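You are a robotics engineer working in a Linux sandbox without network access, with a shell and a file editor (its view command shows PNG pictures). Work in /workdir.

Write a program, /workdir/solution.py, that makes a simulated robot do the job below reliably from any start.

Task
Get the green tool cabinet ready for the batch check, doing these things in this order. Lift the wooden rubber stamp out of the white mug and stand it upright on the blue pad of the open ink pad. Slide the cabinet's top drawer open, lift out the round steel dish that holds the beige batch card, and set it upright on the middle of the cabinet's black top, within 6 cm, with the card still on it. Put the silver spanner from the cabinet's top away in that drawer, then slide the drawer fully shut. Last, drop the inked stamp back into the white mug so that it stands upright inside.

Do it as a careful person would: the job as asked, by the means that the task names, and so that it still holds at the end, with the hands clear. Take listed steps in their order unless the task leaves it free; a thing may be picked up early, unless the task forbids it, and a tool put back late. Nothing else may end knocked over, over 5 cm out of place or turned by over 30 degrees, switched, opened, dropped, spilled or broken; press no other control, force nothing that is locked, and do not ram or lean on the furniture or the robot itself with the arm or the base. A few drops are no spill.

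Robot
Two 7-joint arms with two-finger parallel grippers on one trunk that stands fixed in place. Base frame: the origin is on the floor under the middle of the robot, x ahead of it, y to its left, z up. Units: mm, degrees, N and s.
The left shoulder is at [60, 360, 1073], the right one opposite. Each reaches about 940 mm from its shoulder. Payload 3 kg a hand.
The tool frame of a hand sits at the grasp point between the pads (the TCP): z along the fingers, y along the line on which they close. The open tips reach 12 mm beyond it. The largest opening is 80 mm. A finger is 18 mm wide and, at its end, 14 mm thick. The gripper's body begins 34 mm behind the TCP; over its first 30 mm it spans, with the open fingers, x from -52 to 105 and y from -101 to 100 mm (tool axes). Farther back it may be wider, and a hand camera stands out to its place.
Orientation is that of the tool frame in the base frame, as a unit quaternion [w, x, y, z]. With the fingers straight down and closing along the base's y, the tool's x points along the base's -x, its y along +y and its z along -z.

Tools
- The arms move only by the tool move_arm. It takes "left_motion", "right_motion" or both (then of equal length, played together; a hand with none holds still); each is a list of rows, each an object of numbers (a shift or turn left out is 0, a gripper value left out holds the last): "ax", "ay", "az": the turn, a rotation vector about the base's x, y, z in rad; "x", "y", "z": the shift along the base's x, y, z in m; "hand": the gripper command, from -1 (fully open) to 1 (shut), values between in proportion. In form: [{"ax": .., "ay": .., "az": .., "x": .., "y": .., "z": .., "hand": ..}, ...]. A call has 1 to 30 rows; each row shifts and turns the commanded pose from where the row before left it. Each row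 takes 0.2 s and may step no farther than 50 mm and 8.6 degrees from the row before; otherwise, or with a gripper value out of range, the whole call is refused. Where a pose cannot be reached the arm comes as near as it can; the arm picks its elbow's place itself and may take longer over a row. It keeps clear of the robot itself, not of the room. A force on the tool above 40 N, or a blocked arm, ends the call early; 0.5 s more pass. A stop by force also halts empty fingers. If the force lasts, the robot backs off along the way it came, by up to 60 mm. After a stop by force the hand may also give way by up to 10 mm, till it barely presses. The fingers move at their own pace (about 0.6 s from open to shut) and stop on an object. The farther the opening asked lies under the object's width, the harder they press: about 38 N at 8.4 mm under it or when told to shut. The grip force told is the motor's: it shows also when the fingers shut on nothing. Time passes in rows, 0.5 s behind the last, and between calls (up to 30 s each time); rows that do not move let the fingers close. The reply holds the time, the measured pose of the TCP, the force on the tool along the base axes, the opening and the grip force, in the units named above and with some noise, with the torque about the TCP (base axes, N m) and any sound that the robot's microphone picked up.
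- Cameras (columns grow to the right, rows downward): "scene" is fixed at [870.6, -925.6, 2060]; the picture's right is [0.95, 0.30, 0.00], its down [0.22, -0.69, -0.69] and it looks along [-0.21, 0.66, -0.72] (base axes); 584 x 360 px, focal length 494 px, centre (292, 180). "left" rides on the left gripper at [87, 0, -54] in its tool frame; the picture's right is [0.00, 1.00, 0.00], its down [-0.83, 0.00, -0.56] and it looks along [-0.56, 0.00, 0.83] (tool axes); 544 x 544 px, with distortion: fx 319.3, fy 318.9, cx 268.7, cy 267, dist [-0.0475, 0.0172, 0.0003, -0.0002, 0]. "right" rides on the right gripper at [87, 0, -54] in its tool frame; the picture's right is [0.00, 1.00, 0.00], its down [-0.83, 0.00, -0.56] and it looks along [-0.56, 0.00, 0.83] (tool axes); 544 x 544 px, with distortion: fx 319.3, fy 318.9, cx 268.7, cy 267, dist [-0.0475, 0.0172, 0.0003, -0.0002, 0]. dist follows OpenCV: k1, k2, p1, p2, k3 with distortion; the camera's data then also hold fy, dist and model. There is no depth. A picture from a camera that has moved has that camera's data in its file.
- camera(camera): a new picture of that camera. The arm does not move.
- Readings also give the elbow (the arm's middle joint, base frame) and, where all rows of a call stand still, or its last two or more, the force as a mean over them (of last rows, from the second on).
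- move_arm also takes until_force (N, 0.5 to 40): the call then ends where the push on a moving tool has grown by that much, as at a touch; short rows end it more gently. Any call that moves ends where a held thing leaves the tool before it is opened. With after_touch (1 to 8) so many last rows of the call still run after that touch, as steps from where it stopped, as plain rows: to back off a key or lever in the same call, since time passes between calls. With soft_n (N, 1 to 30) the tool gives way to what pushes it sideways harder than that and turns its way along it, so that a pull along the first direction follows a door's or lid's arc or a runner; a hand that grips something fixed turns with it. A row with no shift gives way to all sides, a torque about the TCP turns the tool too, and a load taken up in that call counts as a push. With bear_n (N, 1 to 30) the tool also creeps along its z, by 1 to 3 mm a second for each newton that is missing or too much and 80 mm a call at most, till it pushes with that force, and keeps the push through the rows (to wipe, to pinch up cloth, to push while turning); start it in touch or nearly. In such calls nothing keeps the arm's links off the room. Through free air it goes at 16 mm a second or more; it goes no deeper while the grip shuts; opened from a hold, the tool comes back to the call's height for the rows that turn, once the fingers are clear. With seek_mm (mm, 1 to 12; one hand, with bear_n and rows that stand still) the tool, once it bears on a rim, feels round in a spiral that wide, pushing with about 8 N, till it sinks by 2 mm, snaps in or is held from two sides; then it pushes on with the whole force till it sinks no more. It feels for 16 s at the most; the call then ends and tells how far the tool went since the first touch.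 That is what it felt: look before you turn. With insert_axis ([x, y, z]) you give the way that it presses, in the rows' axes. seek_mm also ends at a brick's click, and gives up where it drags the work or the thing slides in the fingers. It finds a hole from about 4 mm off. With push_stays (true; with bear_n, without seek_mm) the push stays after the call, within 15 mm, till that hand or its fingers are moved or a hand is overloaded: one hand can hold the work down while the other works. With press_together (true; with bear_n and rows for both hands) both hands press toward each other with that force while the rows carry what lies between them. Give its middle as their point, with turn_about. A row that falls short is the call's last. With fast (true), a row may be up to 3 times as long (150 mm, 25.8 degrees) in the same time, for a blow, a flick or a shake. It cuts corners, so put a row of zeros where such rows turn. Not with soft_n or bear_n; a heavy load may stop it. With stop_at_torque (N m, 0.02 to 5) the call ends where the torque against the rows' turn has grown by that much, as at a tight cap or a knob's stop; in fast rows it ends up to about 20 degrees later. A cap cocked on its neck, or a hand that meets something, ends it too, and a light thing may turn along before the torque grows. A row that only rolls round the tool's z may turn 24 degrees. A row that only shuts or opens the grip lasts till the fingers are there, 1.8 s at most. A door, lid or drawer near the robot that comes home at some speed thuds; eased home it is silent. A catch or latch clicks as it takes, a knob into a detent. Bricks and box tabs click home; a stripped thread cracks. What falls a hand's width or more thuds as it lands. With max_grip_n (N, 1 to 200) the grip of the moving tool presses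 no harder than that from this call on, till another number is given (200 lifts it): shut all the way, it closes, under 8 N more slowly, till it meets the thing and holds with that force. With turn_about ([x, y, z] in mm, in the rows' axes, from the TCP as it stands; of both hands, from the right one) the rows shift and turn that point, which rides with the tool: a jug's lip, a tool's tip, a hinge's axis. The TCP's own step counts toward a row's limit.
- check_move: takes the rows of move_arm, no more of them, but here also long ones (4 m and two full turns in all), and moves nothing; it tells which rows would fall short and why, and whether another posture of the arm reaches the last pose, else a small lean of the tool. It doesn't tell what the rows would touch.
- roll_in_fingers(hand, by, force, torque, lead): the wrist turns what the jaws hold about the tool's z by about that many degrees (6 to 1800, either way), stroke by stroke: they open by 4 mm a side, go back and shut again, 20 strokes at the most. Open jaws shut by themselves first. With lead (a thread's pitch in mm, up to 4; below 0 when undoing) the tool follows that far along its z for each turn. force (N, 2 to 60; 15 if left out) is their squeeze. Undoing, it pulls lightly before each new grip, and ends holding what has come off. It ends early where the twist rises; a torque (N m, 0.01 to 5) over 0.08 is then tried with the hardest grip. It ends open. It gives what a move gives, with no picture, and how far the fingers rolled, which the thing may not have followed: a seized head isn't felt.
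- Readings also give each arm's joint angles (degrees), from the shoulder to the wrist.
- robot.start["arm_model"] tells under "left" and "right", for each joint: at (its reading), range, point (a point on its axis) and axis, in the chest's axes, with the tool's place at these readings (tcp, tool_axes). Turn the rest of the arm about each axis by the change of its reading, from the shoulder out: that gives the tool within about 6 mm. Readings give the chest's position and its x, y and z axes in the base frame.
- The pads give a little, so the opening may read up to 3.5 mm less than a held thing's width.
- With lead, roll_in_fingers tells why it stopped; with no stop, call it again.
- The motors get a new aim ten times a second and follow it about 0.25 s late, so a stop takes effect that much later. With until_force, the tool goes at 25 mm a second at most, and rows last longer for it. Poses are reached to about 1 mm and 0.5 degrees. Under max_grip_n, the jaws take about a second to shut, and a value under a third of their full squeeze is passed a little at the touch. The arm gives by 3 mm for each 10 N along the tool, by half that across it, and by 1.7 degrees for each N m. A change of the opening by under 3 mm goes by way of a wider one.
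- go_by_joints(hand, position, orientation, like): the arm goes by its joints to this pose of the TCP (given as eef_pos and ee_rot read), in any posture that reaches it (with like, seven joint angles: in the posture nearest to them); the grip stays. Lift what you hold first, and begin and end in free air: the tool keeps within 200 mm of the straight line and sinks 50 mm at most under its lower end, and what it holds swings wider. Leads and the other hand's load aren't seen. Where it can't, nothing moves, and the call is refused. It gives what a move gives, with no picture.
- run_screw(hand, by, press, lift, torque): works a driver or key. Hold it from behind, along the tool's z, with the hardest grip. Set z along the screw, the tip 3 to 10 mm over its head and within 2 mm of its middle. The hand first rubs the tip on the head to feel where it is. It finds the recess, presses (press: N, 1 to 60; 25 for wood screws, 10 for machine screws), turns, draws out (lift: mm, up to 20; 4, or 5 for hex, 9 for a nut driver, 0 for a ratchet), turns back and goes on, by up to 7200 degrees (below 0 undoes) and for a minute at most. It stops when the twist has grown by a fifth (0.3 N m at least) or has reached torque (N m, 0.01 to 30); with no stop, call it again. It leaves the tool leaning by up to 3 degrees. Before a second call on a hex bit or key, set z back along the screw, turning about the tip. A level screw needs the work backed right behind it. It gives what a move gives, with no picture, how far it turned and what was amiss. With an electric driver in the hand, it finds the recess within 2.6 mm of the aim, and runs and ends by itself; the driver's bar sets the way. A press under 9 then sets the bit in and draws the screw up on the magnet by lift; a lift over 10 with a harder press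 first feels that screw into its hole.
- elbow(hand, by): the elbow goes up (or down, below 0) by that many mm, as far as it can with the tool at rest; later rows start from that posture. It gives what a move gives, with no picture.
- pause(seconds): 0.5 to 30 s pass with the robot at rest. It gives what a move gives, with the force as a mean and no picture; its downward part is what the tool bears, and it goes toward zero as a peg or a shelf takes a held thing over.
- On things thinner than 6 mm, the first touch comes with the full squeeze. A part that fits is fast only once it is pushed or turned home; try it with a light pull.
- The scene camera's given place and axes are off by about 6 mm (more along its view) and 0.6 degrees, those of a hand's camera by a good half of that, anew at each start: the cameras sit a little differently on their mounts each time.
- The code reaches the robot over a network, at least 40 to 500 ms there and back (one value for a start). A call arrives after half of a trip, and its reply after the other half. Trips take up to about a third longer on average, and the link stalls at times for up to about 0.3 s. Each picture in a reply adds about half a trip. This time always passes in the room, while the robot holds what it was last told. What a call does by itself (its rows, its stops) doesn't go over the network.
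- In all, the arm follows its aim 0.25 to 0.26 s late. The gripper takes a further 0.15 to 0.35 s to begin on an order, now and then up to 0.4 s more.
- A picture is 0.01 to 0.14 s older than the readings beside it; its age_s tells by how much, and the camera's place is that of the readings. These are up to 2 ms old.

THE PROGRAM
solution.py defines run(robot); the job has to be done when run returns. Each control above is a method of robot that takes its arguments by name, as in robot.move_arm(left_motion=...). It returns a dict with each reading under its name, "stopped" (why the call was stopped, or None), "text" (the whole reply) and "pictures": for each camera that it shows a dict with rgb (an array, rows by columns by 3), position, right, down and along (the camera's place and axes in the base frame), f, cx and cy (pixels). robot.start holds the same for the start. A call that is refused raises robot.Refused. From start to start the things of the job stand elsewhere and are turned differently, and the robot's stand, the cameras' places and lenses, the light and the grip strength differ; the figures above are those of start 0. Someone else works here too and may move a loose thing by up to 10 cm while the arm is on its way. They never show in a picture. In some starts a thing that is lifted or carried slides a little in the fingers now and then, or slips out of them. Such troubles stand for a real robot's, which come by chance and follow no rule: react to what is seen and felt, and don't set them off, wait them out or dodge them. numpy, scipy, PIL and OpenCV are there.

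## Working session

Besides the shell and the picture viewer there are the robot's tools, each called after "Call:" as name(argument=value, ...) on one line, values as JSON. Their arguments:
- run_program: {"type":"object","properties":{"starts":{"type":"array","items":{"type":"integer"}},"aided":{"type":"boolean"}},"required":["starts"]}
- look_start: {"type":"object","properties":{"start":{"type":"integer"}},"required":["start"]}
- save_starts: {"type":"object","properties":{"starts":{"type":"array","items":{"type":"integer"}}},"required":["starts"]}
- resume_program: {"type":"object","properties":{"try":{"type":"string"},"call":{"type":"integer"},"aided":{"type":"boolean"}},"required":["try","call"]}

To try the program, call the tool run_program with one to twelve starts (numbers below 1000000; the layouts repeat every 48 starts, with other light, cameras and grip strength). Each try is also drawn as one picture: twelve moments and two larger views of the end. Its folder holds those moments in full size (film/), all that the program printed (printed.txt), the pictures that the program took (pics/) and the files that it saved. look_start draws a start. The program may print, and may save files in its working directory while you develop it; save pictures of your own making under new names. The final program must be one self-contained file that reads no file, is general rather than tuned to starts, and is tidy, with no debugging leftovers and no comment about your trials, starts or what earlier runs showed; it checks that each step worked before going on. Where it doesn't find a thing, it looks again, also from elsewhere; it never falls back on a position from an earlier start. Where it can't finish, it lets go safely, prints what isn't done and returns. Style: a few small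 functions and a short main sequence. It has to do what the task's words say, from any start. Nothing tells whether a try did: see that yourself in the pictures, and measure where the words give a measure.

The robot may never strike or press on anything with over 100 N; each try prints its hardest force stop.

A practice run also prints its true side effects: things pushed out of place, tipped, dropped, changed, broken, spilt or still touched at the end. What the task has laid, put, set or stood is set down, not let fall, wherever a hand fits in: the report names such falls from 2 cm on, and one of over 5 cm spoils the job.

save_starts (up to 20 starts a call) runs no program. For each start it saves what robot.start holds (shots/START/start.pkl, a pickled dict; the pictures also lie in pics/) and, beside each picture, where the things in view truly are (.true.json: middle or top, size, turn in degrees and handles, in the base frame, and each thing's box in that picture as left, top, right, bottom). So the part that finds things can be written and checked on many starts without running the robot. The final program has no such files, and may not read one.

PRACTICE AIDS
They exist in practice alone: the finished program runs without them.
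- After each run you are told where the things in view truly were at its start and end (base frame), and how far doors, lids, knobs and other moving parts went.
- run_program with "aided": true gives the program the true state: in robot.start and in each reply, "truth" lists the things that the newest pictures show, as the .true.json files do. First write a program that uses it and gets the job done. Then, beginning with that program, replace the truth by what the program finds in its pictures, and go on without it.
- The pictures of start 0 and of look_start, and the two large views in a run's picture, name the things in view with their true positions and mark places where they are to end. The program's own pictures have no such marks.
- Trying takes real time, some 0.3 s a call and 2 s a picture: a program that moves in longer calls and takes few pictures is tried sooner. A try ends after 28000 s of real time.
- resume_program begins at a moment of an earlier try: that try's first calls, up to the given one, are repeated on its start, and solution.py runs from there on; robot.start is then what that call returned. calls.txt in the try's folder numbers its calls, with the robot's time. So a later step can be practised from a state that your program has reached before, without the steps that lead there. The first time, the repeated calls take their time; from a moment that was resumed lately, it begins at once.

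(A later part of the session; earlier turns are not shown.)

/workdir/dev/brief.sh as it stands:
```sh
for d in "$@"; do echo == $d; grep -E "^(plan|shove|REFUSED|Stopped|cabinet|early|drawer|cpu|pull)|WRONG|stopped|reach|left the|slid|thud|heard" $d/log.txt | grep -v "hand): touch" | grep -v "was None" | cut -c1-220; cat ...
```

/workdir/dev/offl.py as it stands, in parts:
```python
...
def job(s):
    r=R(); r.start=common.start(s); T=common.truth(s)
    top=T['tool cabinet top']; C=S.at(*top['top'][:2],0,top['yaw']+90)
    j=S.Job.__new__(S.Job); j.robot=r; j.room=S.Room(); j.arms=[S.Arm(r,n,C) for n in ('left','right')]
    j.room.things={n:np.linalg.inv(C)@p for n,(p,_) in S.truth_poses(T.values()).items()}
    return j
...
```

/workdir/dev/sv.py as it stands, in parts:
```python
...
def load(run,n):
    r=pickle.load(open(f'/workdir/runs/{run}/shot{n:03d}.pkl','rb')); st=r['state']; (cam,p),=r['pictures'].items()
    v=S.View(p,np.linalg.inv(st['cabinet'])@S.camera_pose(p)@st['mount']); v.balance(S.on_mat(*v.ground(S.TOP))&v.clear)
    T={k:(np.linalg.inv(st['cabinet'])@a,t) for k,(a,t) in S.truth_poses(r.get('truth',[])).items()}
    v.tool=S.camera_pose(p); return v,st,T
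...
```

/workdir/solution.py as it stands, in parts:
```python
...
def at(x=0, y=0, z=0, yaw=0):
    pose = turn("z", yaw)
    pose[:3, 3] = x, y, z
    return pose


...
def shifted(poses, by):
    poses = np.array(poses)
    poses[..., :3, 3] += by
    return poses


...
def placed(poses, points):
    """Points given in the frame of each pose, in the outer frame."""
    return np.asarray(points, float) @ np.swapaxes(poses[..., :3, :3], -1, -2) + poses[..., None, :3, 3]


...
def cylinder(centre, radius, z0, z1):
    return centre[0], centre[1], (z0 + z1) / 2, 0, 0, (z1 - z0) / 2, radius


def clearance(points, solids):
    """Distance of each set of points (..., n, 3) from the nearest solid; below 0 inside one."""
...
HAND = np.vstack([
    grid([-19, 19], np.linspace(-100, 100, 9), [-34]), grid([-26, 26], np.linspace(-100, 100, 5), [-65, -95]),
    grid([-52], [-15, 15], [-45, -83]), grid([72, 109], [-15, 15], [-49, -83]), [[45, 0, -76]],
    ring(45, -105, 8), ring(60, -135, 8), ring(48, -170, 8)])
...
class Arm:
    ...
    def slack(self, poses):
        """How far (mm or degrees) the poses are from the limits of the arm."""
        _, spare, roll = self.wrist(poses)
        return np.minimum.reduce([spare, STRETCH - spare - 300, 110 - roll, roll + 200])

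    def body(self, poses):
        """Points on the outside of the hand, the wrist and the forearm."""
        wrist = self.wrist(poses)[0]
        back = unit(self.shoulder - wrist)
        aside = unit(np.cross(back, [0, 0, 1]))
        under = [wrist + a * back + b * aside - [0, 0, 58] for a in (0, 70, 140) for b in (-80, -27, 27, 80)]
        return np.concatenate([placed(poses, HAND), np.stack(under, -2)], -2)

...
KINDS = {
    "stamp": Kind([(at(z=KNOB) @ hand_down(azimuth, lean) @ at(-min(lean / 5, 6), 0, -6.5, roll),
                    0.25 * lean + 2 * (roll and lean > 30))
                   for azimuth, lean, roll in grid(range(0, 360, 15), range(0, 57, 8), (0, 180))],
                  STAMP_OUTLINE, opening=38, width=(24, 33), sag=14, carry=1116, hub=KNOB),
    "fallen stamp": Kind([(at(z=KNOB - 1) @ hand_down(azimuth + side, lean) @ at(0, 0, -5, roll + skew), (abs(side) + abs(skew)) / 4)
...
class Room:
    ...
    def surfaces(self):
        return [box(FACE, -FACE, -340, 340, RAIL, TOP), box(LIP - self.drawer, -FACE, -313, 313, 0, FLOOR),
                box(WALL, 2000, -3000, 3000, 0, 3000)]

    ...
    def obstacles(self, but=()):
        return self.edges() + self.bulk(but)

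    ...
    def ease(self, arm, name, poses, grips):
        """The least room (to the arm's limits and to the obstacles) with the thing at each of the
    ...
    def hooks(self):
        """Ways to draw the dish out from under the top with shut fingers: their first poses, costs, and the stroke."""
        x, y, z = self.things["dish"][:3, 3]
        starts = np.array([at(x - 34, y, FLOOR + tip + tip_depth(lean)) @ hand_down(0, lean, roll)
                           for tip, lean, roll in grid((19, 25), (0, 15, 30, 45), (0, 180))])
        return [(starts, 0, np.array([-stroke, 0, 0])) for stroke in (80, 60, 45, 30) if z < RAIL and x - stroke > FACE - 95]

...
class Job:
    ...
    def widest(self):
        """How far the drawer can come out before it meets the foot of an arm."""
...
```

Call:
run_program(starts=[42,43,44,45,46,47,0,4,24,25,29,37], aided=true)

```text
start 42: the program ran to its end; ended at 397 s after 187 calls; force stops 0; side effects: none; picture: runs/021_start42/film.png
truly, at the start (base frame, mm): rubber stamp middle [750.0, -264.0, 1003.0], turned 0.0 degrees; ink pad top [939.0, 101.0, 974.0], turned 120.0 degrees; top tool cabinet drawer middle [719.0, -100.0, 872.0], slid to 0.0 (shut 0.0, open 375.0); tool cabinet top top [818.0, -100.0, 960.0], turned -90.0 degrees; spanner middle [712.0, -68.0, 964.0], turned 102.0 degrees; enamel mug middle [765.0, -264.0, 1000.0], turned 0.0 degrees
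truly, at the end (base frame, mm): rubber stamp middle [751.0, -262.0, 1003.0], turned 0.0 degrees; ink pad top [939.0, 101.0, 974.0], turned 120.0 degrees; top tool cabinet drawer middle [719.0, -100.0, 872.0], slid to -0.0 (shut 0.0, open 375.0); steel parts dish middle [815.0, -99.0, 977.0], turned -158.0 degrees; tool cabinet top top [818.0, -100.0, 960.0], turned -90.0 degrees; enamel mug middle [765.0, -264.0, 1000.0], turned 0.0 degrees
truly, parts that move: top tool cabinet drawer slides from 0 (shut) to 375 (open) mm: 0 at the start, 0 to 364.7 on the way, -0 at the end; second tool cabinet drawer slides from 0 (shut) to 375 (open) mm: 0 at the start, 0 to 0 on the way, 0 at the end; third tool cabinet drawer slides from 0 (shut) to 375 (open) mm: 0 at the start, 0 to 0 on the way, 0 at the end; fourth tool cabinet drawer slides from 0 (shut) to 375 (open) mm: 0 at the start, 0 to 0 on the way, 0 at the end

start 43: the program ran to its end; ended at 261 s after 120 calls; force stops 0; side effects: none; picture: runs/021_start43/film.png
truly, at the start (base frame, mm): rubber stamp middle [699.0, -300.0, 1003.0], turned 0.0 degrees; ink pad top [776.0, 39.0, 974.0], turned 1.0 degrees; top tool cabinet drawer middle [719.0, -100.0, 872.0], slid to 0.0 (shut 0.0, open 375.0); tool cabinet top top [818.0, -100.0, 960.0], turned -90.0 degrees; spanner middle [653.0, -100.0, 964.0], turned 81.0 degrees; enamel mug middle [714.0, -300.0, 1000.0], turned 0.0 degrees; ink pad middle [775.0, 75.0, 968.0], turned 1.0 degrees
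truly, at the end (base frame, mm): rubber stamp middle [698.0, -300.0, 1003.0], turned 1.0 degrees; ink pad top [776.0, 39.0, 974.0], turned 1.0 degrees; top tool cabinet drawer middle [719.0, -100.0, 872.0], slid to -0.0 (shut 0.0, open 375.0); steel parts dish middle [819.0, -105.0, 977.0], turned 4.0 degrees; tool cabinet top top [818.0, -100.0, 960.0], turned -90.0 degrees; spanner middle [778.0, -103.0, 856.0], turned 91.0 degrees; enamel mug middle [715.0, -300.0, 1000.0], turned 0.0 degrees
truly, parts that move: top tool cabinet drawer slides from 0 (shut) to 375 (open) mm: 0 at the start, 0 to 359.4 on the way, -0 at the end; second tool cabinet drawer slides from 0 (shut) to 375 (open) mm: 0 at the start, 0 to 0 on the way, 0 at the end; third tool cabinet drawer slides from 0 (shut) to 375 (open) mm: 0 at the start, 0 to 0 on the way, 0 at the end; fourth tool cabinet drawer slides from 0 (shut) to 375 (open) mm: 0 at the start, 0 to 0 on the way, 0 at the end

start 44: the program ran to its end; ended at 438 s after 189 calls; force stops 0; side effects: none; picture: runs/021_start44/film.png
truly, at the start (base frame, mm): rubber stamp middle [800.0, -151.0, 1003.0], turned 0.0 degrees; ink pad top [728.0, 230.0, 974.0], turned -76.0 degrees; top tool cabinet drawer middle [769.0, 0.0, 872.0], slid to 0.0 (shut 0.0, open 375.0); tool cabinet top top [868.0, 0.0, 960.0], turned -90.0 degrees; spanner middle [708.0, -48.0, 964.0], turned -77.0 degrees; enamel mug middle [815.0, -151.0, 1000.0], turned 0.0 degrees; ink pad middle [763.0, 239.0, 968.0], turned -76.0 degrees
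truly, at the end (base frame, mm): rubber stamp middle [798.0, -150.0, 1003.0], turned 29.0 degrees; ink pad top [727.0, 231.0, 974.0], turned -76.0 degrees; top tool cabinet drawer middle [769.0, 0.0, 872.0], slid to -0.0 (shut 0.0, open 375.0); steel parts dish middle [867.0, 2.0, 977.0], turned -179.0 degrees; tool cabinet top top [868.0, 0.0, 960.0], turned -90.0 degrees; enamel mug middle [816.0, -150.0, 1000.0], turned 0.0 degrees; rubber mallet middle [420.0, -778.0, 929.0], turned 85.0 degrees
truly, parts that move: top tool cabinet drawer slides from 0 (shut) to 375 (open) mm: 0 at the start, 0 to 361.9 on the way, -0 at the end; second tool cabinet drawer slides from 0 (shut) to 375 (open) mm: 0 at the start, 0 to 0 on the way, 0 at the end; third tool cabinet drawer slides from 0 (shut) to 375 (open) mm: 0 at the start, 0 to 0 on the way, 0 at the end; fourth tool cabinet drawer slides from 0 (shut) to 375 (open) mm: 0 at the start, 0 to 0 on the way, 0 at the end

start 45: the program ran to its end; ended at 361 s after 163 calls; force stops 0; side effects: none; picture: runs/021_start45/film.png
truly, at the start (base frame, mm): rubber stamp middle [750.0, -251.0, 1003.0], turned 0.0 degrees; ink pad top [798.0, 188.0, 974.0], turned 171.0 degrees; top tool cabinet drawer middle [719.0, -100.0, 872.0], slid to 0.0 (shut 0.0, open 375.0); tool cabinet top top [818.0, -100.0, 960.0], turned -90.0 degrees; spanner middle [674.0, -44.0, 964.0], turned 50.0 degrees; enamel mug middle [765.0, -251.0, 1000.0], turned 0.0 degrees; ink pad middle [792.0, 153.0, 968.0], turned 171.0 degrees
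truly, at the end (base frame, mm): rubber stamp middle [751.0, -252.0, 1003.0], turned 1.0 degrees; ink pad top [798.0, 188.0, 974.0], turned 171.0 degrees; top tool cabinet drawer middle [719.0, -100.0, 872.0], slid to -0.0 (shut 0.0, open 375.0); steel parts dish middle [819.0, -101.0, 977.0], turned 176.0 degrees; tool cabinet top top [818.0, -100.0, 960.0], turned -90.0 degrees; enamel mug middle [765.0, -251.0, 1000.0], turned 0.0 degrees
truly, parts that move: top tool cabinet drawer slides from 0 (shut) to 375 (open) mm: 0 at the start, 0 to 362.7 on the way, -0 at the end; second tool cabinet drawer slides from 0 (shut) to 375 (open) mm: 0 at the start, 0 to 0 on the way, 0 at the end; third tool cabinet drawer slides from 0 (shut) to 375 (open) mm: 0 at the start, 0 to 0 on the way, 0 at the end; fourth tool cabinet drawer slides from 0 (shut) to 375 (open) mm: 0 at the start, 0 to 0 on the way, 0 at the end

start 46: the program ran to its end; ended at 355 s after 165 calls; force stops 0; side effects: none; picture: runs/021_start46/film.png
truly, at the start (base frame, mm): rubber stamp middle [750.0, -191.0, 1003.0], turned 0.0 degrees; ink pad top [883.0, 212.0, 974.0], turned 97.0 degrees; top tool cabinet drawer middle [719.0, -50.0, 872.0], slid to 0.0 (shut 0.0, open 375.0); tool cabinet top top [818.0, -50.0, 960.0], turned -90.0 degrees; spanner middle [713.0, 65.0, 964.0], turned 16.0 degrees; enamel mug middle [765.0, -191.0, 1000.0], turned 0.0 degrees
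truly, at the end (base frame, mm): rubber stamp middle [753.0, -190.0, 1003.0], turned 1.0 degrees; ink pad top [883.0, 212.0, 974.0], turned 97.0 degrees; top tool cabinet drawer middle [719.0, -50.0, 872.0], slid to -0.0 (shut 0.0, open 375.0); steel parts dish middle [818.0, -51.0, 977.0], turned -124.0 degrees; tool cabinet top top [818.0, -50.0, 960.0], turned -90.0 degrees; enamel mug middle [765.0, -191.0, 1000.0], turned 0.0 degrees
truly, parts that move: top tool cabinet drawer slides from 0 (shut) to 375 (open) mm: 0 at the start, 0 to 363.8 on the way, -0 at the end; second tool cabinet drawer slides from 0 (shut) to 375 (open) mm: 0 at the start, 0 to 0 on the way, 0 at the end; third tool cabinet drawer slides from 0 (shut) to 375 (open) mm: 0 at the start, 0 to 0 on the way, 0 at the end; fourth tool cabinet drawer slides from 0 (shut) to 375 (open) mm: 0 at the start, 0 to 0 on the way, 0 at the end

start 47: the program ran to its end; ended at 115 s after 47 calls; force stops 0; side effects: none; picture: runs/021_start47/film.png
truly, at the start (base frame, mm): rubber stamp middle [733.0, 450.0, 1003.0], turned 45.0 degrees; ink pad top [454.0, 728.0, 974.0], turned -113.0 degrees; top tool cabinet drawer middle [544.0, 544.0, 872.0], slid to 0.0 (shut 0.0, open 375.0); tool cabinet top top [614.0, 614.0, 960.0], turned -45.0 degrees; spanner middle [557.0, 456.0, 964.0], turned -2.0 degrees; enamel mug middle [743.0, 460.0, 1000.0], turned 45.0 degrees; ink pad middle [487.0, 714.0, 968.0], turned -113.0 degrees
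truly, at the end (base frame, mm): rubber stamp middle [455.0, 729.0, 1013.0], turned -112.0 degrees; ink pad top [454.0, 727.0, 974.0], turned -113.0 degrees; top tool cabinet drawer middle [391.0, 391.0, 872.0], slid to 215.9 (shut 0.0, open 375.0); steel parts dish middle [393.0, 474.0, 870.0], turned 49.0 degrees; tool cabinet top top [614.0, 614.0, 960.0], turned -45.0 degrees; spanner middle [557.0, 456.0, 964.0], turned -2.0 degrees; top tool cabinet drawer inside top [455.0, 455.0, 852.0], turned -45.0 degrees; enamel mug middle [743.0, 460.0, 1000.0], turned 45.0 degrees; ink pad middle [487.0, 714.0, 968.0], turned -113.0 degrees; green sole unit middle [423.0, -635.0, 921.0], turned 135.0 degrees
truly, parts that move: top tool cabinet drawer slides from 0 (shut) to 375 (open) mm: 0 at the start, 0 to 215.9 on the way, 215.9 at the end; second tool cabinet drawer slides from 0 (shut) to 375 (open) mm: 0 at the start, 0 to 0 on the way, 0 at the end; third tool cabinet drawer slides from 0 (shut) to 375 (open) mm: 0 at the start, 0 to 0 on the way, 0 at the end; fourth tool cabinet drawer slides from 0 (shut) to 375 (open) mm: 0 at the start, 0 to 0 on the way, 0 at the end
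Stopped: I can't get the dish to its place. Not done: set the dish on the middle of the top; put the spanner in the drawer; shut the drawer; put the stamp back in the mug

start 0: the program ran to its end; ended at 413 s after 175 calls; force stops 0; side effects: none; picture: runs/021_start0/film.png
truly, at the start (base frame, mm): rubber stamp middle [875.0, -45.0, 1003.0], turned 45.0 degrees; ink pad top [627.0, 349.0, 974.0], turned -160.0 degrees; top tool cabinet drawer middle [685.0, 49.0, 872.0], slid to 0.0 (shut 0.0, open 375.0); tool cabinet top top [755.0, 119.0, 960.0], turned -45.0 degrees; spanner middle [742.0, -94.0, 964.0], turned -62.0 degrees; enamel mug middle [885.0, -34.0, 1000.0], turned 45.0 degrees
truly, at the end (base frame, mm): rubber stamp middle [874.0, -41.0, 1003.0], turned 16.0 degrees; ink pad top [627.0, 349.0, 974.0], turned -160.0 degrees; top tool cabinet drawer middle [685.0, 49.0, 872.0], slid to -0.0 (shut 0.0, open 375.0); steel parts dish middle [756.0, 115.0, 977.0], turned 123.0 degrees; tool cabinet top top [755.0, 119.0, 960.0], turned -45.0 degrees; enamel mug middle [884.0, -33.0, 1000.0], turned 44.0 degrees
truly, parts that move: top tool cabinet drawer slides from 0 (shut) to 375 (open) mm: 0 at the start, 0 to 371.2 on the way, -0 at the end; second tool cabinet drawer slides from 0 (shut) to 375 (open) mm: 0 at the start, 0 to 0 on the way, 0 at the end; third tool cabinet drawer slides from 0 (shut) to 375 (open) mm: 0 at the start, 0 to 0 on the way, 0 at the end; fourth tool cabinet drawer slides from 0 (shut) to 375 (open) mm: 0 at the start, 0 to 0 on the way, 0 at the end

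start 4: the program ran to its end; ended at 277 s after 125 calls; force stops 0; side effects: none; picture: runs/021_start4/film.png
truly, at the start (base frame, mm): rubber stamp middle [703.0, -200.0, 1003.0], turned 0.0 degrees; ink pad top [846.0, 178.0, 974.0], turned 126.0 degrees; top tool cabinet drawer middle [719.0, 0.0, 872.0], slid to 0.0 (shut 0.0, open 375.0); tool cabinet top top [818.0, 0.0, 960.0], turned -90.0 degrees; spanner middle [687.0, -97.0, 964.0], turned -6.0 degrees; enamel mug middle [718.0, -200.0, 1000.0], turned 0.0 degrees
truly, at the end (base frame, mm): rubber stamp middle [706.0, -200.0, 1003.0], turned -76.0 degrees; ink pad top [846.0, 178.0, 974.0], turned 126.0 degrees; top tool cabinet drawer middle [719.0, 0.0, 872.0], slid to -0.0 (shut 0.0, open 375.0); steel parts dish middle [817.0, 3.0, 977.0], turned 38.0 degrees; tool cabinet top top [818.0, 0.0, 960.0], turned -90.0 degrees; enamel mug middle [720.0, -199.0, 1000.0], turned 1.0 degrees
truly, parts that move: top tool cabinet drawer slides from 0 (shut) to 375 (open) mm: 0 at the start, 0 to 364.1 on the way, -0 at the end; second tool cabinet drawer slides from 0 (shut) to 375 (open) mm: 0 at the start, 0 to 0 on the way, 0 at the end; third tool cabinet drawer slides from 0 (shut) to 375 (open) mm: 0 at the start, 0 to 0 on the way, 0 at the end; fourth tool cabinet drawer slides from 0 (shut) to 375 (open) mm: 0 at the start, 0 to 0 on the way, 0 at the end

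start 24: the program ran to its end; ended at 544 s after 232 calls; force stops 0; side effects: none; picture: runs/021_start24/film.png
truly, at the start (base frame, mm): rubber stamp middle [875.0, -97.0, 1003.0], turned 45.0 degrees; ink pad top [692.0, 338.0, 974.0], turned 38.0 degrees; top tool cabinet drawer middle [685.0, 49.0, 872.0], slid to 0.0 (shut 0.0, open 375.0); tool cabinet top top [755.0, 119.0, 960.0], turned -45.0 degrees; spanner middle [581.0, 113.0, 964.0], turned 60.0 degrees; enamel mug middle [885.0, -86.0, 1000.0], turned 45.0 degrees; ink pad middle [670.0, 367.0, 968.0], turned 38.0 degrees
truly, at the end (base frame, mm): rubber stamp middle [875.0, -94.0, 1003.0], turned -14.0 degrees; ink pad top [692.0, 338.0, 974.0], turned 38.0 degrees; top tool cabinet drawer middle [685.0, 49.0, 872.0], slid to -0.0 (shut 0.0, open 375.0); steel parts dish middle [756.0, 120.0, 977.0], turned 43.0 degrees; tool cabinet top top [755.0, 119.0, 960.0], turned -45.0 degrees; enamel mug middle [886.0, -82.0, 1000.0], turned 46.0 degrees
truly, parts that move: top tool cabinet drawer slides from 0 (shut) to 375 (open) mm: 0 at the start, 0 to 364.1 on the way, -0 at the end; second tool cabinet drawer slides from 0 (shut) to 375 (open) mm: 0 at the start, 0 to 0 on the way, 0 at the end; third tool cabinet drawer slides from 0 (shut) to 375 (open) mm: 0 at the start, 0 to 0 on the way, 0 at the end; fourth tool cabinet drawer slides from 0 (shut) to 375 (open) mm: 0 at the start, 0 to 0 on the way, 0 at the end

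start 25: the program ran to its end; ended at 363 s after 170 calls; force stops 0; side effects: none; picture: runs/021_start25/film.png
truly, at the start (base frame, mm): rubber stamp middle [720.0, -300.0, 1003.0], turned 0.0 degrees; ink pad top [890.0, 102.0, 974.0], turned 73.0 degrees; top tool cabinet drawer middle [719.0, -100.0, 872.0], slid to 0.0 (shut 0.0, open 375.0); tool cabinet top top [818.0, -100.0, 960.0], turned -90.0 degrees; spanner middle [616.0, -170.0, 964.0], turned -83.0 degrees; enamel mug middle [735.0, -300.0, 1000.0], turned 0.0 degrees
truly, at the end (base frame, mm): rubber stamp middle [720.0, -297.0, 1003.0], turned 3.0 degrees; ink pad top [890.0, 103.0, 974.0], turned 73.0 degrees; top tool cabinet drawer middle [719.0, -100.0, 872.0], slid to -0.0 (shut 0.0, open 375.0); steel parts dish middle [814.0, -101.0, 977.0], turned 120.0 degrees; tool cabinet top top [818.0, -100.0, 960.0], turned -90.0 degrees; enamel mug middle [736.0, -301.0, 1000.0], turned 3.0 degrees
truly, parts that move: top tool cabinet drawer slides from 0 (shut) to 375 (open) mm: 0 at the start, 0 to 365.4 on the way, -0 at the end; second tool cabinet drawer slides from 0 (shut) to 375 (open) mm: 0 at the start, 0 to 0 on the way, 0 at the end; third tool cabinet drawer slides from 0 (shut) to 375 (open) mm: 0 at the start, 0 to 0 on the way, 0 at the end; fourth tool cabinet drawer slides from 0 (shut) to 375 (open) mm: 0 at the start, 0 to 0 on the way, 0 at the end

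start 29: the program ran to its end; ended at 441 s after 233 calls; force stops 1, the hardest at 40 N; side effects: none; picture: runs/021_start29/film.png
truly, at the start (base frame, mm): rubber stamp middle [686.0, 375.0, 1003.0], turned 45.0 degrees; ink pad top [624.0, 750.0, 974.0], turned 74.0 degrees; top tool cabinet drawer middle [544.0, 473.0, 872.0], slid to 0.0 (shut 0.0, open 375.0); tool cabinet top top [614.0, 543.0, 960.0], turned -45.0 degrees; spanner middle [550.0, 365.0, 964.0], turned 115.0 degrees; enamel mug middle [697.0, 385.0, 1000.0], turned 45.0 degrees
truly, at the end (base frame, mm): rubber stamp middle [684.0, 372.0, 1003.0], turned 40.0 degrees; ink pad top [624.0, 750.0, 974.0], turned 74.0 degrees; top tool cabinet drawer middle [544.0, 473.0, 872.0], slid to -0.0 (shut 0.0, open 375.0); steel parts dish middle [617.0, 546.0, 977.0], turned -14.0 degrees; tool cabinet top top [614.0, 543.0, 960.0], turned -45.0 degrees; enamel mug middle [697.0, 385.0, 1000.0], turned 45.0 degrees; batch card middle [617.0, 546.0, 974.0], turned -14.0 degrees; ink pad middle [589.0, 760.0, 968.0], turned 74.0 degrees
truly, parts that move: top tool cabinet drawer slides from 0 (shut) to 375 (open) mm: 0 at the start, 0 to 178.9 on the way, -0 at the end; second tool cabinet drawer slides from 0 (shut) to 375 (open) mm: 0 at the start, 0 to 0 on the way, 0 at the end; third tool cabinet drawer slides from 0 (shut) to 375 (open) mm: 0 at the start, 0 to 0 on the way, 0 at the end; fourth tool cabinet drawer slides from 0 (shut) to 375 (open) mm: 0 at the start, 0 to 0 on the way, 0 at the end

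start 37: the program ran to its end; ended at 358 s after 167 calls; force stops 0; side effects: none; picture: runs/021_start37/film.png
truly, at the start (base frame, mm): rubber stamp middle [719.0, -350.0, 1003.0], turned 0.0 degrees; ink pad top [838.0, 129.0, 974.0], turned 175.0 degrees; top tool cabinet drawer middle [719.0, -150.0, 872.0], slid to 0.0 (shut 0.0, open 375.0); tool cabinet top top [818.0, -150.0, 960.0], turned -90.0 degrees; spanner middle [714.0, -249.0, 964.0], turned -177.0 degrees; enamel mug middle [734.0, -350.0, 1000.0], turned 0.0 degrees
truly, at the end (base frame, mm): rubber stamp middle [715.0, -348.0, 1003.0], turned 0.0 degrees; ink pad top [838.0, 129.0, 974.0], turned 175.0 degrees; top tool cabinet drawer middle [719.0, -150.0, 872.0], slid to -0.0 (shut 0.0, open 375.0); steel parts dish middle [818.0, -148.0, 977.0], turned -178.0 degrees; tool cabinet top top [818.0, -150.0, 960.0], turned -90.0 degrees; enamel mug middle [734.0, -348.0, 1000.0], turned 1.0 degrees
truly, parts that move: top tool cabinet drawer slides from 0 (shut) to 375 (open) mm: 0 at the start, 0 to 364.1 on the way, -0 at the end; second tool cabinet drawer slides from 0 (shut) to 375 (open) mm: 0 at the start, 0 to 0 on the way, 0 at the end; third tool cabinet drawer slides from 0 (shut) to 375 (open) mm: 0 at the start, 0 to 0 on the way, 0 at the end; fourth tool cabinet drawer slides from 0 (shut) to 375 (open) mm: 0 at the start, 0 to 0 on the way, 0 at the end
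```

```bash
cd /workdir; sh dev/brief.sh runs/021_start47; tail -22 runs/021_start47/log.txt | cut -c1-240; echo; grep -B5 -A6 "passed its limit" runs/020_start40/log.txt | cut -c1-240; echo;  grep -B7 -A6 "passed its limit" runs/021_start29/log.txt | cut -c1-240
```

```text
== runs/021_start47
cabinet [613.5 613. ] 45.00 rough [604.9 611. ]
plan stamp 30.8 left True
early 0.04860444297988664
pull left -250 0
drawer 169.0692254568703
shove 53.694810017315035 right [-355.1 -120.   914. ] [ 0.  0. -1.] [-62.2   0.    0. ]
drawer 215.3618613457657
plan dish -347.3 right True
plan relay dish -267.2 right
cpu 22.862375782
Stopped: I can't get the dish to its place. Not done: set the dish on the middle of the top; put the spanner in the drawer; shut the drawer; put the stamp back in the mug
#34 67.3 L move 7  [-456.5 -250.2 1116.5] F [-1  0  0] w 50.0 q [ -3 -21  45 134 -36  61  13]
drawer 169.0692254568703
shove 53.694810017315035 right [-355.1 -120.   914. ] [ 0.  0. -1.] [-62.2   0.    0. ]
#35 68.6 L move 3  [-457.3 -252.3 1222.5] F [0 0 0] w 50.0 q [ -1 -24  41 124 -31  72   2]
#36 71.3 L go_b 0  [-118.9   47.4 1349.7] F [0 0 0] w 50.0 q [-26  -9   1  87   0 102   0]
#37 74.5 R go_b 0  [-391.9 -128.3 1219.2] F [0 0 0] w 79.9 q [ 57  38   3  42  -2 101  14]
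#38 76.8 R move 1  [-392.2 -129.5 1220.7] F [0 0 0] w 0.0 q [ 60  38  -3  41   2 101  13]
#39 79.8 R move 12  [-357.4 -120.3  945.8] F [ 0  0 -1] w 0.0 q [60 42 -1 74  1 63 13]
#40 82.5 R move 10 4 [-353.7 -119.6  912.9] F [-1  0  0] w 0.0 q [59 46 -1 74  1 61 13]
#41 87.3 R move 21 14 [-416.4 -119.9  912.3] F [ 2  3 -1] w 0.0 q [62 34 -2 94  2 52 14]
#42 89.3 R move 7  [-408.7 -120.8 1042.5] F [0 0 0] w 0.0 q [61 27 -2 85  1 68 14]
drawer 215.3618613457657
#43 90.9 R move 4  [-409.1 -119.4 1218.4] F [ 0 -1  0] w 0.0 q [60 30  0 54  0 96 15]
#44 94.3 R go_b 0  [-915.5 -747.6 1350.5] F [0 0 0] w 0.0 q [-24  -9  -1  87   0 102   0]
#45 97.8 L go_b 0  [-567.5    0.1 1370.1] F [1 0 0] w 50.0 q [ 37 -50   4 115   0 115  85]
#46 camera left
   see dish! 0.45 [-257   58  852] y-174 err [-2.9 -0.   0. ]
   see spanner 0.45 [-153  -72  960] y-48 err [-2.2 -1.3  0. ]
plan dish -347.3 right True
plan relay dish -267.2 right
#47 115.2 L go_b 0  [-119.9   48.9 1349.7] F [ 0  0 -1] w 50.0 q [-25  -9   0  87   0 102   0]
cpu 22.862375782

   see stamp! 0.83 [146  80 974] y7 err [-5.  -2.9 -0. ] WRONG true [151  83 974] y5 tilt 0
plan stamp -294.5 left True
plan relay stamp -7.7 left
#116 274.0 R go_b 0  [-612.7 -149.6 1349.6] F [0 0 1] w 0.1 q [-25  -9   0  87   0 102   0]
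#117 275.4 L move 1  [  78.5  651.1 1349.8] F [ 0  1 -1] w 38.5 q [-21 -25   0 102   0 102   4]
#118 277.4 L go_b 0  [ 177.4  409.9 1324.1] F [-1 -1  1] w 38.5 q [ 0  6 -3 76 -2 88 16] stopped (left hand): the force on the tool passed its limit at 40 N (the readings are from after the stop); the commanded pose is now the measured one
#119 279.7 L go_b 0  [-125.3  238.4 1370.1] F [0 0 1] w 38.5 q [ 42   6  -7  69 -11  94  47]
#120 camera left
   see dish 0.78 [ -3   4 960] y-2 err [-2.3  2.4 -0. ]
   see mug 0.61 [ -18 -194  960] y0 err [-1.6  3.1 -0. ]
   see pad 0.74 [149  87 974] y4 err [-4.1  2.4 -0. ]
   see stamp! 0.91 [147  85 974] y-1 err [-4.3  2.1 -0. ]

#186 349.5 L move 8  [ -61.4  175.8 1085. ] F [ 0  0 -1] w 13.9 q [-43   1   6 112   4  91   9]
      off [-1.8 -3.4 -0.8] lean 25
#187 camera left
#188 354.8 L move 21  [-323.5  -33.4 1084.5] F [0 0 0] w 13.9 q [ -9 -29  27 142  -9  77 -57]
#189 camera left
#190 356.5 L move 4  [-323.8  -33.8 1016. ] F [0 0 0] w 13.9 q [ -9 -24  29 148 -11  67 -52]
      off [-1.8 -2.6 -1.8] lean 25
#191 362.4 L move 26 3 [-322.8  -31.4  905.1] F [-1  0  2] w 13.9 q [-14  -9  33 154 -20  49 -41] stopped in row 25 (left hand): the force on the tool passed its limit at 40 N (the readings are from after the stop); the commanded pose is no
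early -2.636737636763117
#192 363.9 L move 1  [-322.8  -31.3  905.1] F [0 1 0] w 23.8 q [-14  -9  33 154 -20  49 -41]
#193 366.0 L move 8  [-324.   -32.2 1100.3] F [0 0 0] w 23.8 q [ -9 -30  27 141  -8  79 -59]
#194 367.0 L move 2  [-349.6  -77.3 1101.3] F [0 1 0] w 23.8 q [ -8 -24  32 135  -8  81 -53]
#195 camera left
   see spanner! 0.77 [-305    0  852] y-120 err [-1.1  1.1 -0. ]
```

View /workdir/runs/021_start47/film.png

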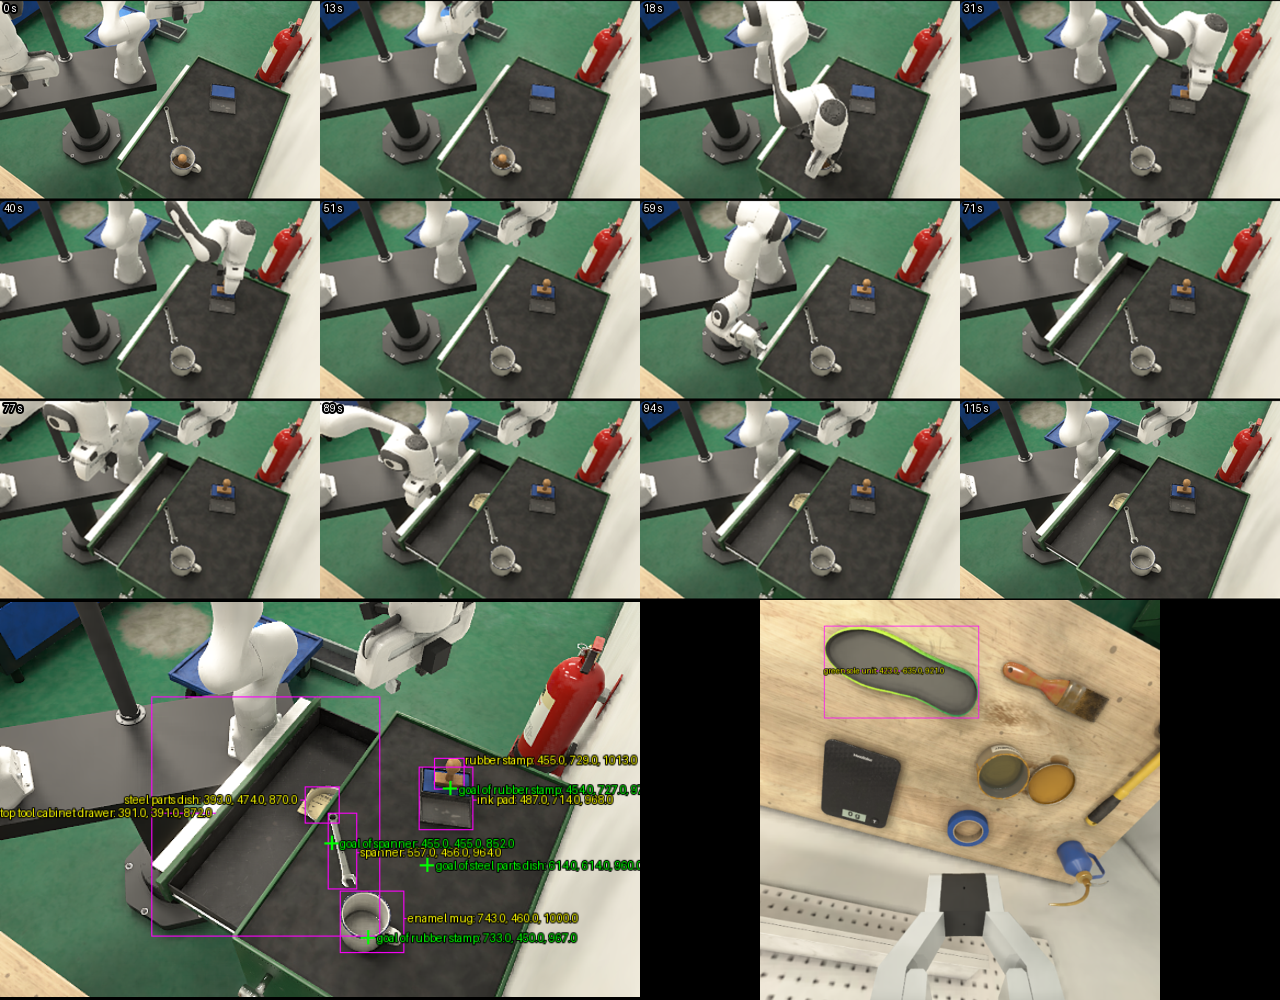

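```bash
cd /workdir; cat dev/offl.py; cat dev/ed.py; sh dev/brief.sh runs/021_start29; ls runs/021_start47
```

```text
import sys; sys.path.insert(0,'/workdir'); sys.path.insert(0,'/workdir/dev')
import numpy as np, common
import solution as S
S.log=lambda *a:None
class R: pass
def job(s):
    r=R(); r.start=common.start(s); T=common.truth(s)
    top=T['tool cabinet top']; C=S.at(*top['top'][:2],0,top['yaw']+90)
    j=S.Job.__new__(S.Job); j.robot=r; j.room=S.Room(); j.arms=[S.Arm(r,n,C) for n in ('left','right')]
    j.room.things={n:np.linalg.inv(C)@p for n,(p,_) in S.truth_poses(T.values()).items()}
    return j
if __name__=='__main__':
  for s in range(48):
    j=job(s); room=j.room; T=room.things
    if len(T)<4: print(s,'missing',list(T)); continue
    w=j.widest(); mug=T['mug'][:3,3]
    d=min(np.hypot(*(mug-a.shoulder)[:2]) for a in j.arms)
    take=max(room.ease(a,'stamp',T['stamp'][None],S.KINDS['stamp'].grips).max() for a in j.arms)
    T['stamp']=T['pad'].copy(); put=max(room.ease(a,'stamp',T['stamp'][None],S.KINDS['stamp'].grips).max() for a in j.arms)
    mid=room.on_middle()[1]
    T['dish']=S.at(z=960); room.drawer=w
    p=room.plan(j.arms,'spanner',room.into_drawer(),[])
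    lean=np.degrees(np.arccos(-p[2][2,2])) if p[1] else -1
    print(s,'widest %d mug %d take %.0f pad %.0f mid %.0f'%(w,d,take,put,mid.min()),'spanner',T['spanner'][:2,3].round(),round(S.yaw_of(T['spanner'])),'worth %.0f'%p[0],p[1] and p[1].name,'lean %.0f'%lean, p[1] and round(p[2][0,3]))
def sub(f,a,b):
    f={'A':'src/a_head.py','B':'src/b_eyes.py','C':'src/c_arm.py','P':'src/d_plan.py','J':'src/e_job.py','H':'dev/harness.py'}.get(f,f)
    s=open('/workdir/'+f).read(); assert s.count(a)==1,(f,a,s.count(a)); open('/workdir/'+f,'w').write(s.replace(a,b))
== runs/021_start29
cabinet [614.4 543.7] 45.22 rough [601.1 553.2]
plan stamp 30.8 left True
early 1.4078125045898648
pull left -200 0
drawer 167.93687862206536
plan dish -inf None True
shove 3.9129638671875 right [-249.1  -66.6  885. ] [ 0.5  0.  -0.9] [-60   0   0]
plan dish -4.9 left True
shove 25.194717407226562 right [-290.4  -66.7  888. ] [ 0.  0. -1.] [-60   0   0]
plan dish 16.6 left True
early 5.580145383081547
plan spanner -41.6 left True
plan spanner -61.6 left True
plan relay spanner -41.3 left
early 0.40610240590874547
plan spanner -37.8 left True
REFUSED go_by_joints it found no way there; nothing moved
plan spanner -57.8 left True
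plan relay spanner -34.7 left
early 0.15419460718283062
plan spanner -57.8 left True
plan relay spanner -34.7 left
early 0.3586023423904141
plan spanner -57.8 left True
plan relay spanner -34.7 left
early -0.46489623941707947
plan spanner -57.8 left True
plan relay spanner -34.7 left
early -0.0010182634026847381
plan spanner -43.3 left True
#191 362.4 L move 26 3 [-322.8  -31.4  905.1] F [-1  0  2] w 13.9 q [-14  -9  33 154 -20  49 -41] stopped in row 25 (left hand): the force on the tool passed its limit at 40 N (the readings are from after the stop); the 
early -2.636737636763117
shove 58.0 right [-459.9  -40.   921.3] [ 0.4  0.  -0.9] [192.9   0.    0. ]
drawer 0.6709106138737297
plan stamp 30.8 left True
early 1.0163512215639408
cpu 46.277447726
calls.txt
film
film.png
log.txt
pics
printed.txt
shot000.pkl
shot003.pkl
shot005.pkl
shot009.pkl
shot014.pkl
shot016.pkl
shot018.pkl
shot024.pkl
shot046.pkl
solution.py
```

```bash
cd /workdir; cat > /tmp/d47.py <<'E'
import sys; sys.path.insert(0,'/workdir/dev')
from offl import *
from solution import *
import pickle
j=job(47); room=j.room
st=pickle.load(open('runs/021_start47/shot046.pkl','rb'))['state']
room.things=st['things']; room.drawer=st['drawer']; room.things['dish']=at(-257,58,852,-174)
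print([a.shoulder for a in j.arms], j.widest())
for a in j.arms:
    e=room.ease(a,'dish',room.things['dish'][None],KINDS['dish'].grips); print(a.name,e.max())
for starts,costs,by in room.hooks():
    tools=np.array([shifted(starts, t * by) for t in (0, 0.5, 1)]); solids=room.obstacles(['dish'])
    for arm, other in (j.arms, j.arms[::-1]):
        f1=clearance(arm.body(tools), solids + room.surfaces()).min(0); f2=clearance(arm.body(tools),[cylinder(other.shoulder, 170, 0, 1500)]).min(0)
        f3=clearance(placed(tools, HAND), [cylinder(arm.shoulder, 130, 0, 1500)]).min(0)
        print(by,arm.name,'\n slack',arm.slack(tools).min(0).round(),'\n room',f1.round(),'\n other',f2.round(),'\n own',f3.round())
E
python3 /tmp/d47.py
```

```text
[array([-571.3,  212.1, 1073. ]), array([-1080.5,  -297. ,  1073. ])] 217.34227919873035
left -133.54430460497179
right 0.9742889404296875
[-60   0   0] left 
 slack [-118. -118. -159. -159. -185. -185. -194. -194. -118. -118. -159. -159. -187. -187. -197. -197.] 
 room [  3.   0. -14.  -2. -20.   3. -21. -21.   9.  -6. -14.  -2. -20.   7. -21. -15.] 
 other [481. 481. 470. 470. 470. 470. 469. 469. 481. 481. 470. 470. 470. 470. 469. 469.] 
 own [48. 72. 38. 49. 30. 30. 12. 12. 48. 72. 38. 49. 30. 30. 12. 12.]
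[-60   0   0] right 
 slack [-59. -59. -13. -13.  24.  24.  47.  47. -59. -59. -12. -12.  24.  24.  48.  48.] 
 room [  3.   0. -14.  -2. -20.   3. -21. -21.   9.  -6. -14.  -2. -20.   7. -21. -15.] 
 other [-13. -13. -33. -33. -37. -37. -28. -28. -13. -13. -33. -33. -37. -37. -28. -28.] 
 own [578. 618. 562. 594. 554. 564. 538. 538. 578. 618. 562. 594. 554. 564. 538. 538.]
[-45   0   0] left 
 slack [-106. -106. -148. -148. -175. -175. -184. -184. -105. -105. -148. -148. -176. -176. -187. -187.] 
 room [  3.  -3. -23.  -1. -24.   4. -24.  -6.   9.  -6. -19.  -1. -22.   9. -24.  -6.] 
 other [486. 486. 472. 472. 470. 470. 469. 469. 486. 486. 472. 472. 470. 470. 469. 469.] 
 own [58. 86. 46. 63. 41. 41. 21. 21. 58. 86. 46. 63. 41. 41. 21. 21.]
[-45   0   0] right 
 slack [-59. -59. -13. -13.  24.  24.  47.  47. -59. -59. -12. -12.  24.  24.  48.  48.] 
 room [  3.  -3. -23.  -1. -24.   4. -24.  -6.   9.  -6. -19.  -1. -22.   9. -24.  -6.] 
 other [ -9.  -9. -27. -27. -35. -35. -27. -27.  -9.  -9. -27. -27. -36. -36. -28. -28.] 
 own [591. 632. 575. 608. 567. 577. 551. 551. 591. 632. 575. 608. 567. 577. 551. 551.]
[-30   0   0] left 
 slack [ -93.  -93. -136. -136. -164. -164. -174. -174.  -93.  -93. -136. -136. -166. -166. -177. -177.] 
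 room [  3.   0. -14.  -2. -20.  10. -21.  -0.   9.  -6. -14.  -2. -20.  16. -21.   6.] 
 other [493. 493. 475. 475. 470. 470. 469. 469. 493. 493. 475. 475. 470. 470. 469. 469.] 
 own [ 68. 101.  56.  77.  50.  51.  30.  30.  68. 101.  56.  77.  50.  51.  30.  30.]
[-30   0   0] right 
 slack [-59. -59. -13. -13.  24.  24.  47.  47. -59. -59. -12. -12.  24.  24.  48.  48.] 
 room [  3.   0. -14.  -2. -20.  10. -21.  -2.   9.  -6. -14.  -2. -20.  16. -21.   4.] 
 other [ -4.  -4. -20. -20. -32. -32. -27. -27.  -4.  -4. -20. -20. -32. -32. -28. -28.] 
 own [604. 647. 588. 622. 580. 591. 564. 564. 604. 647. 588. 622. 580. 591. 564. 564.]
```

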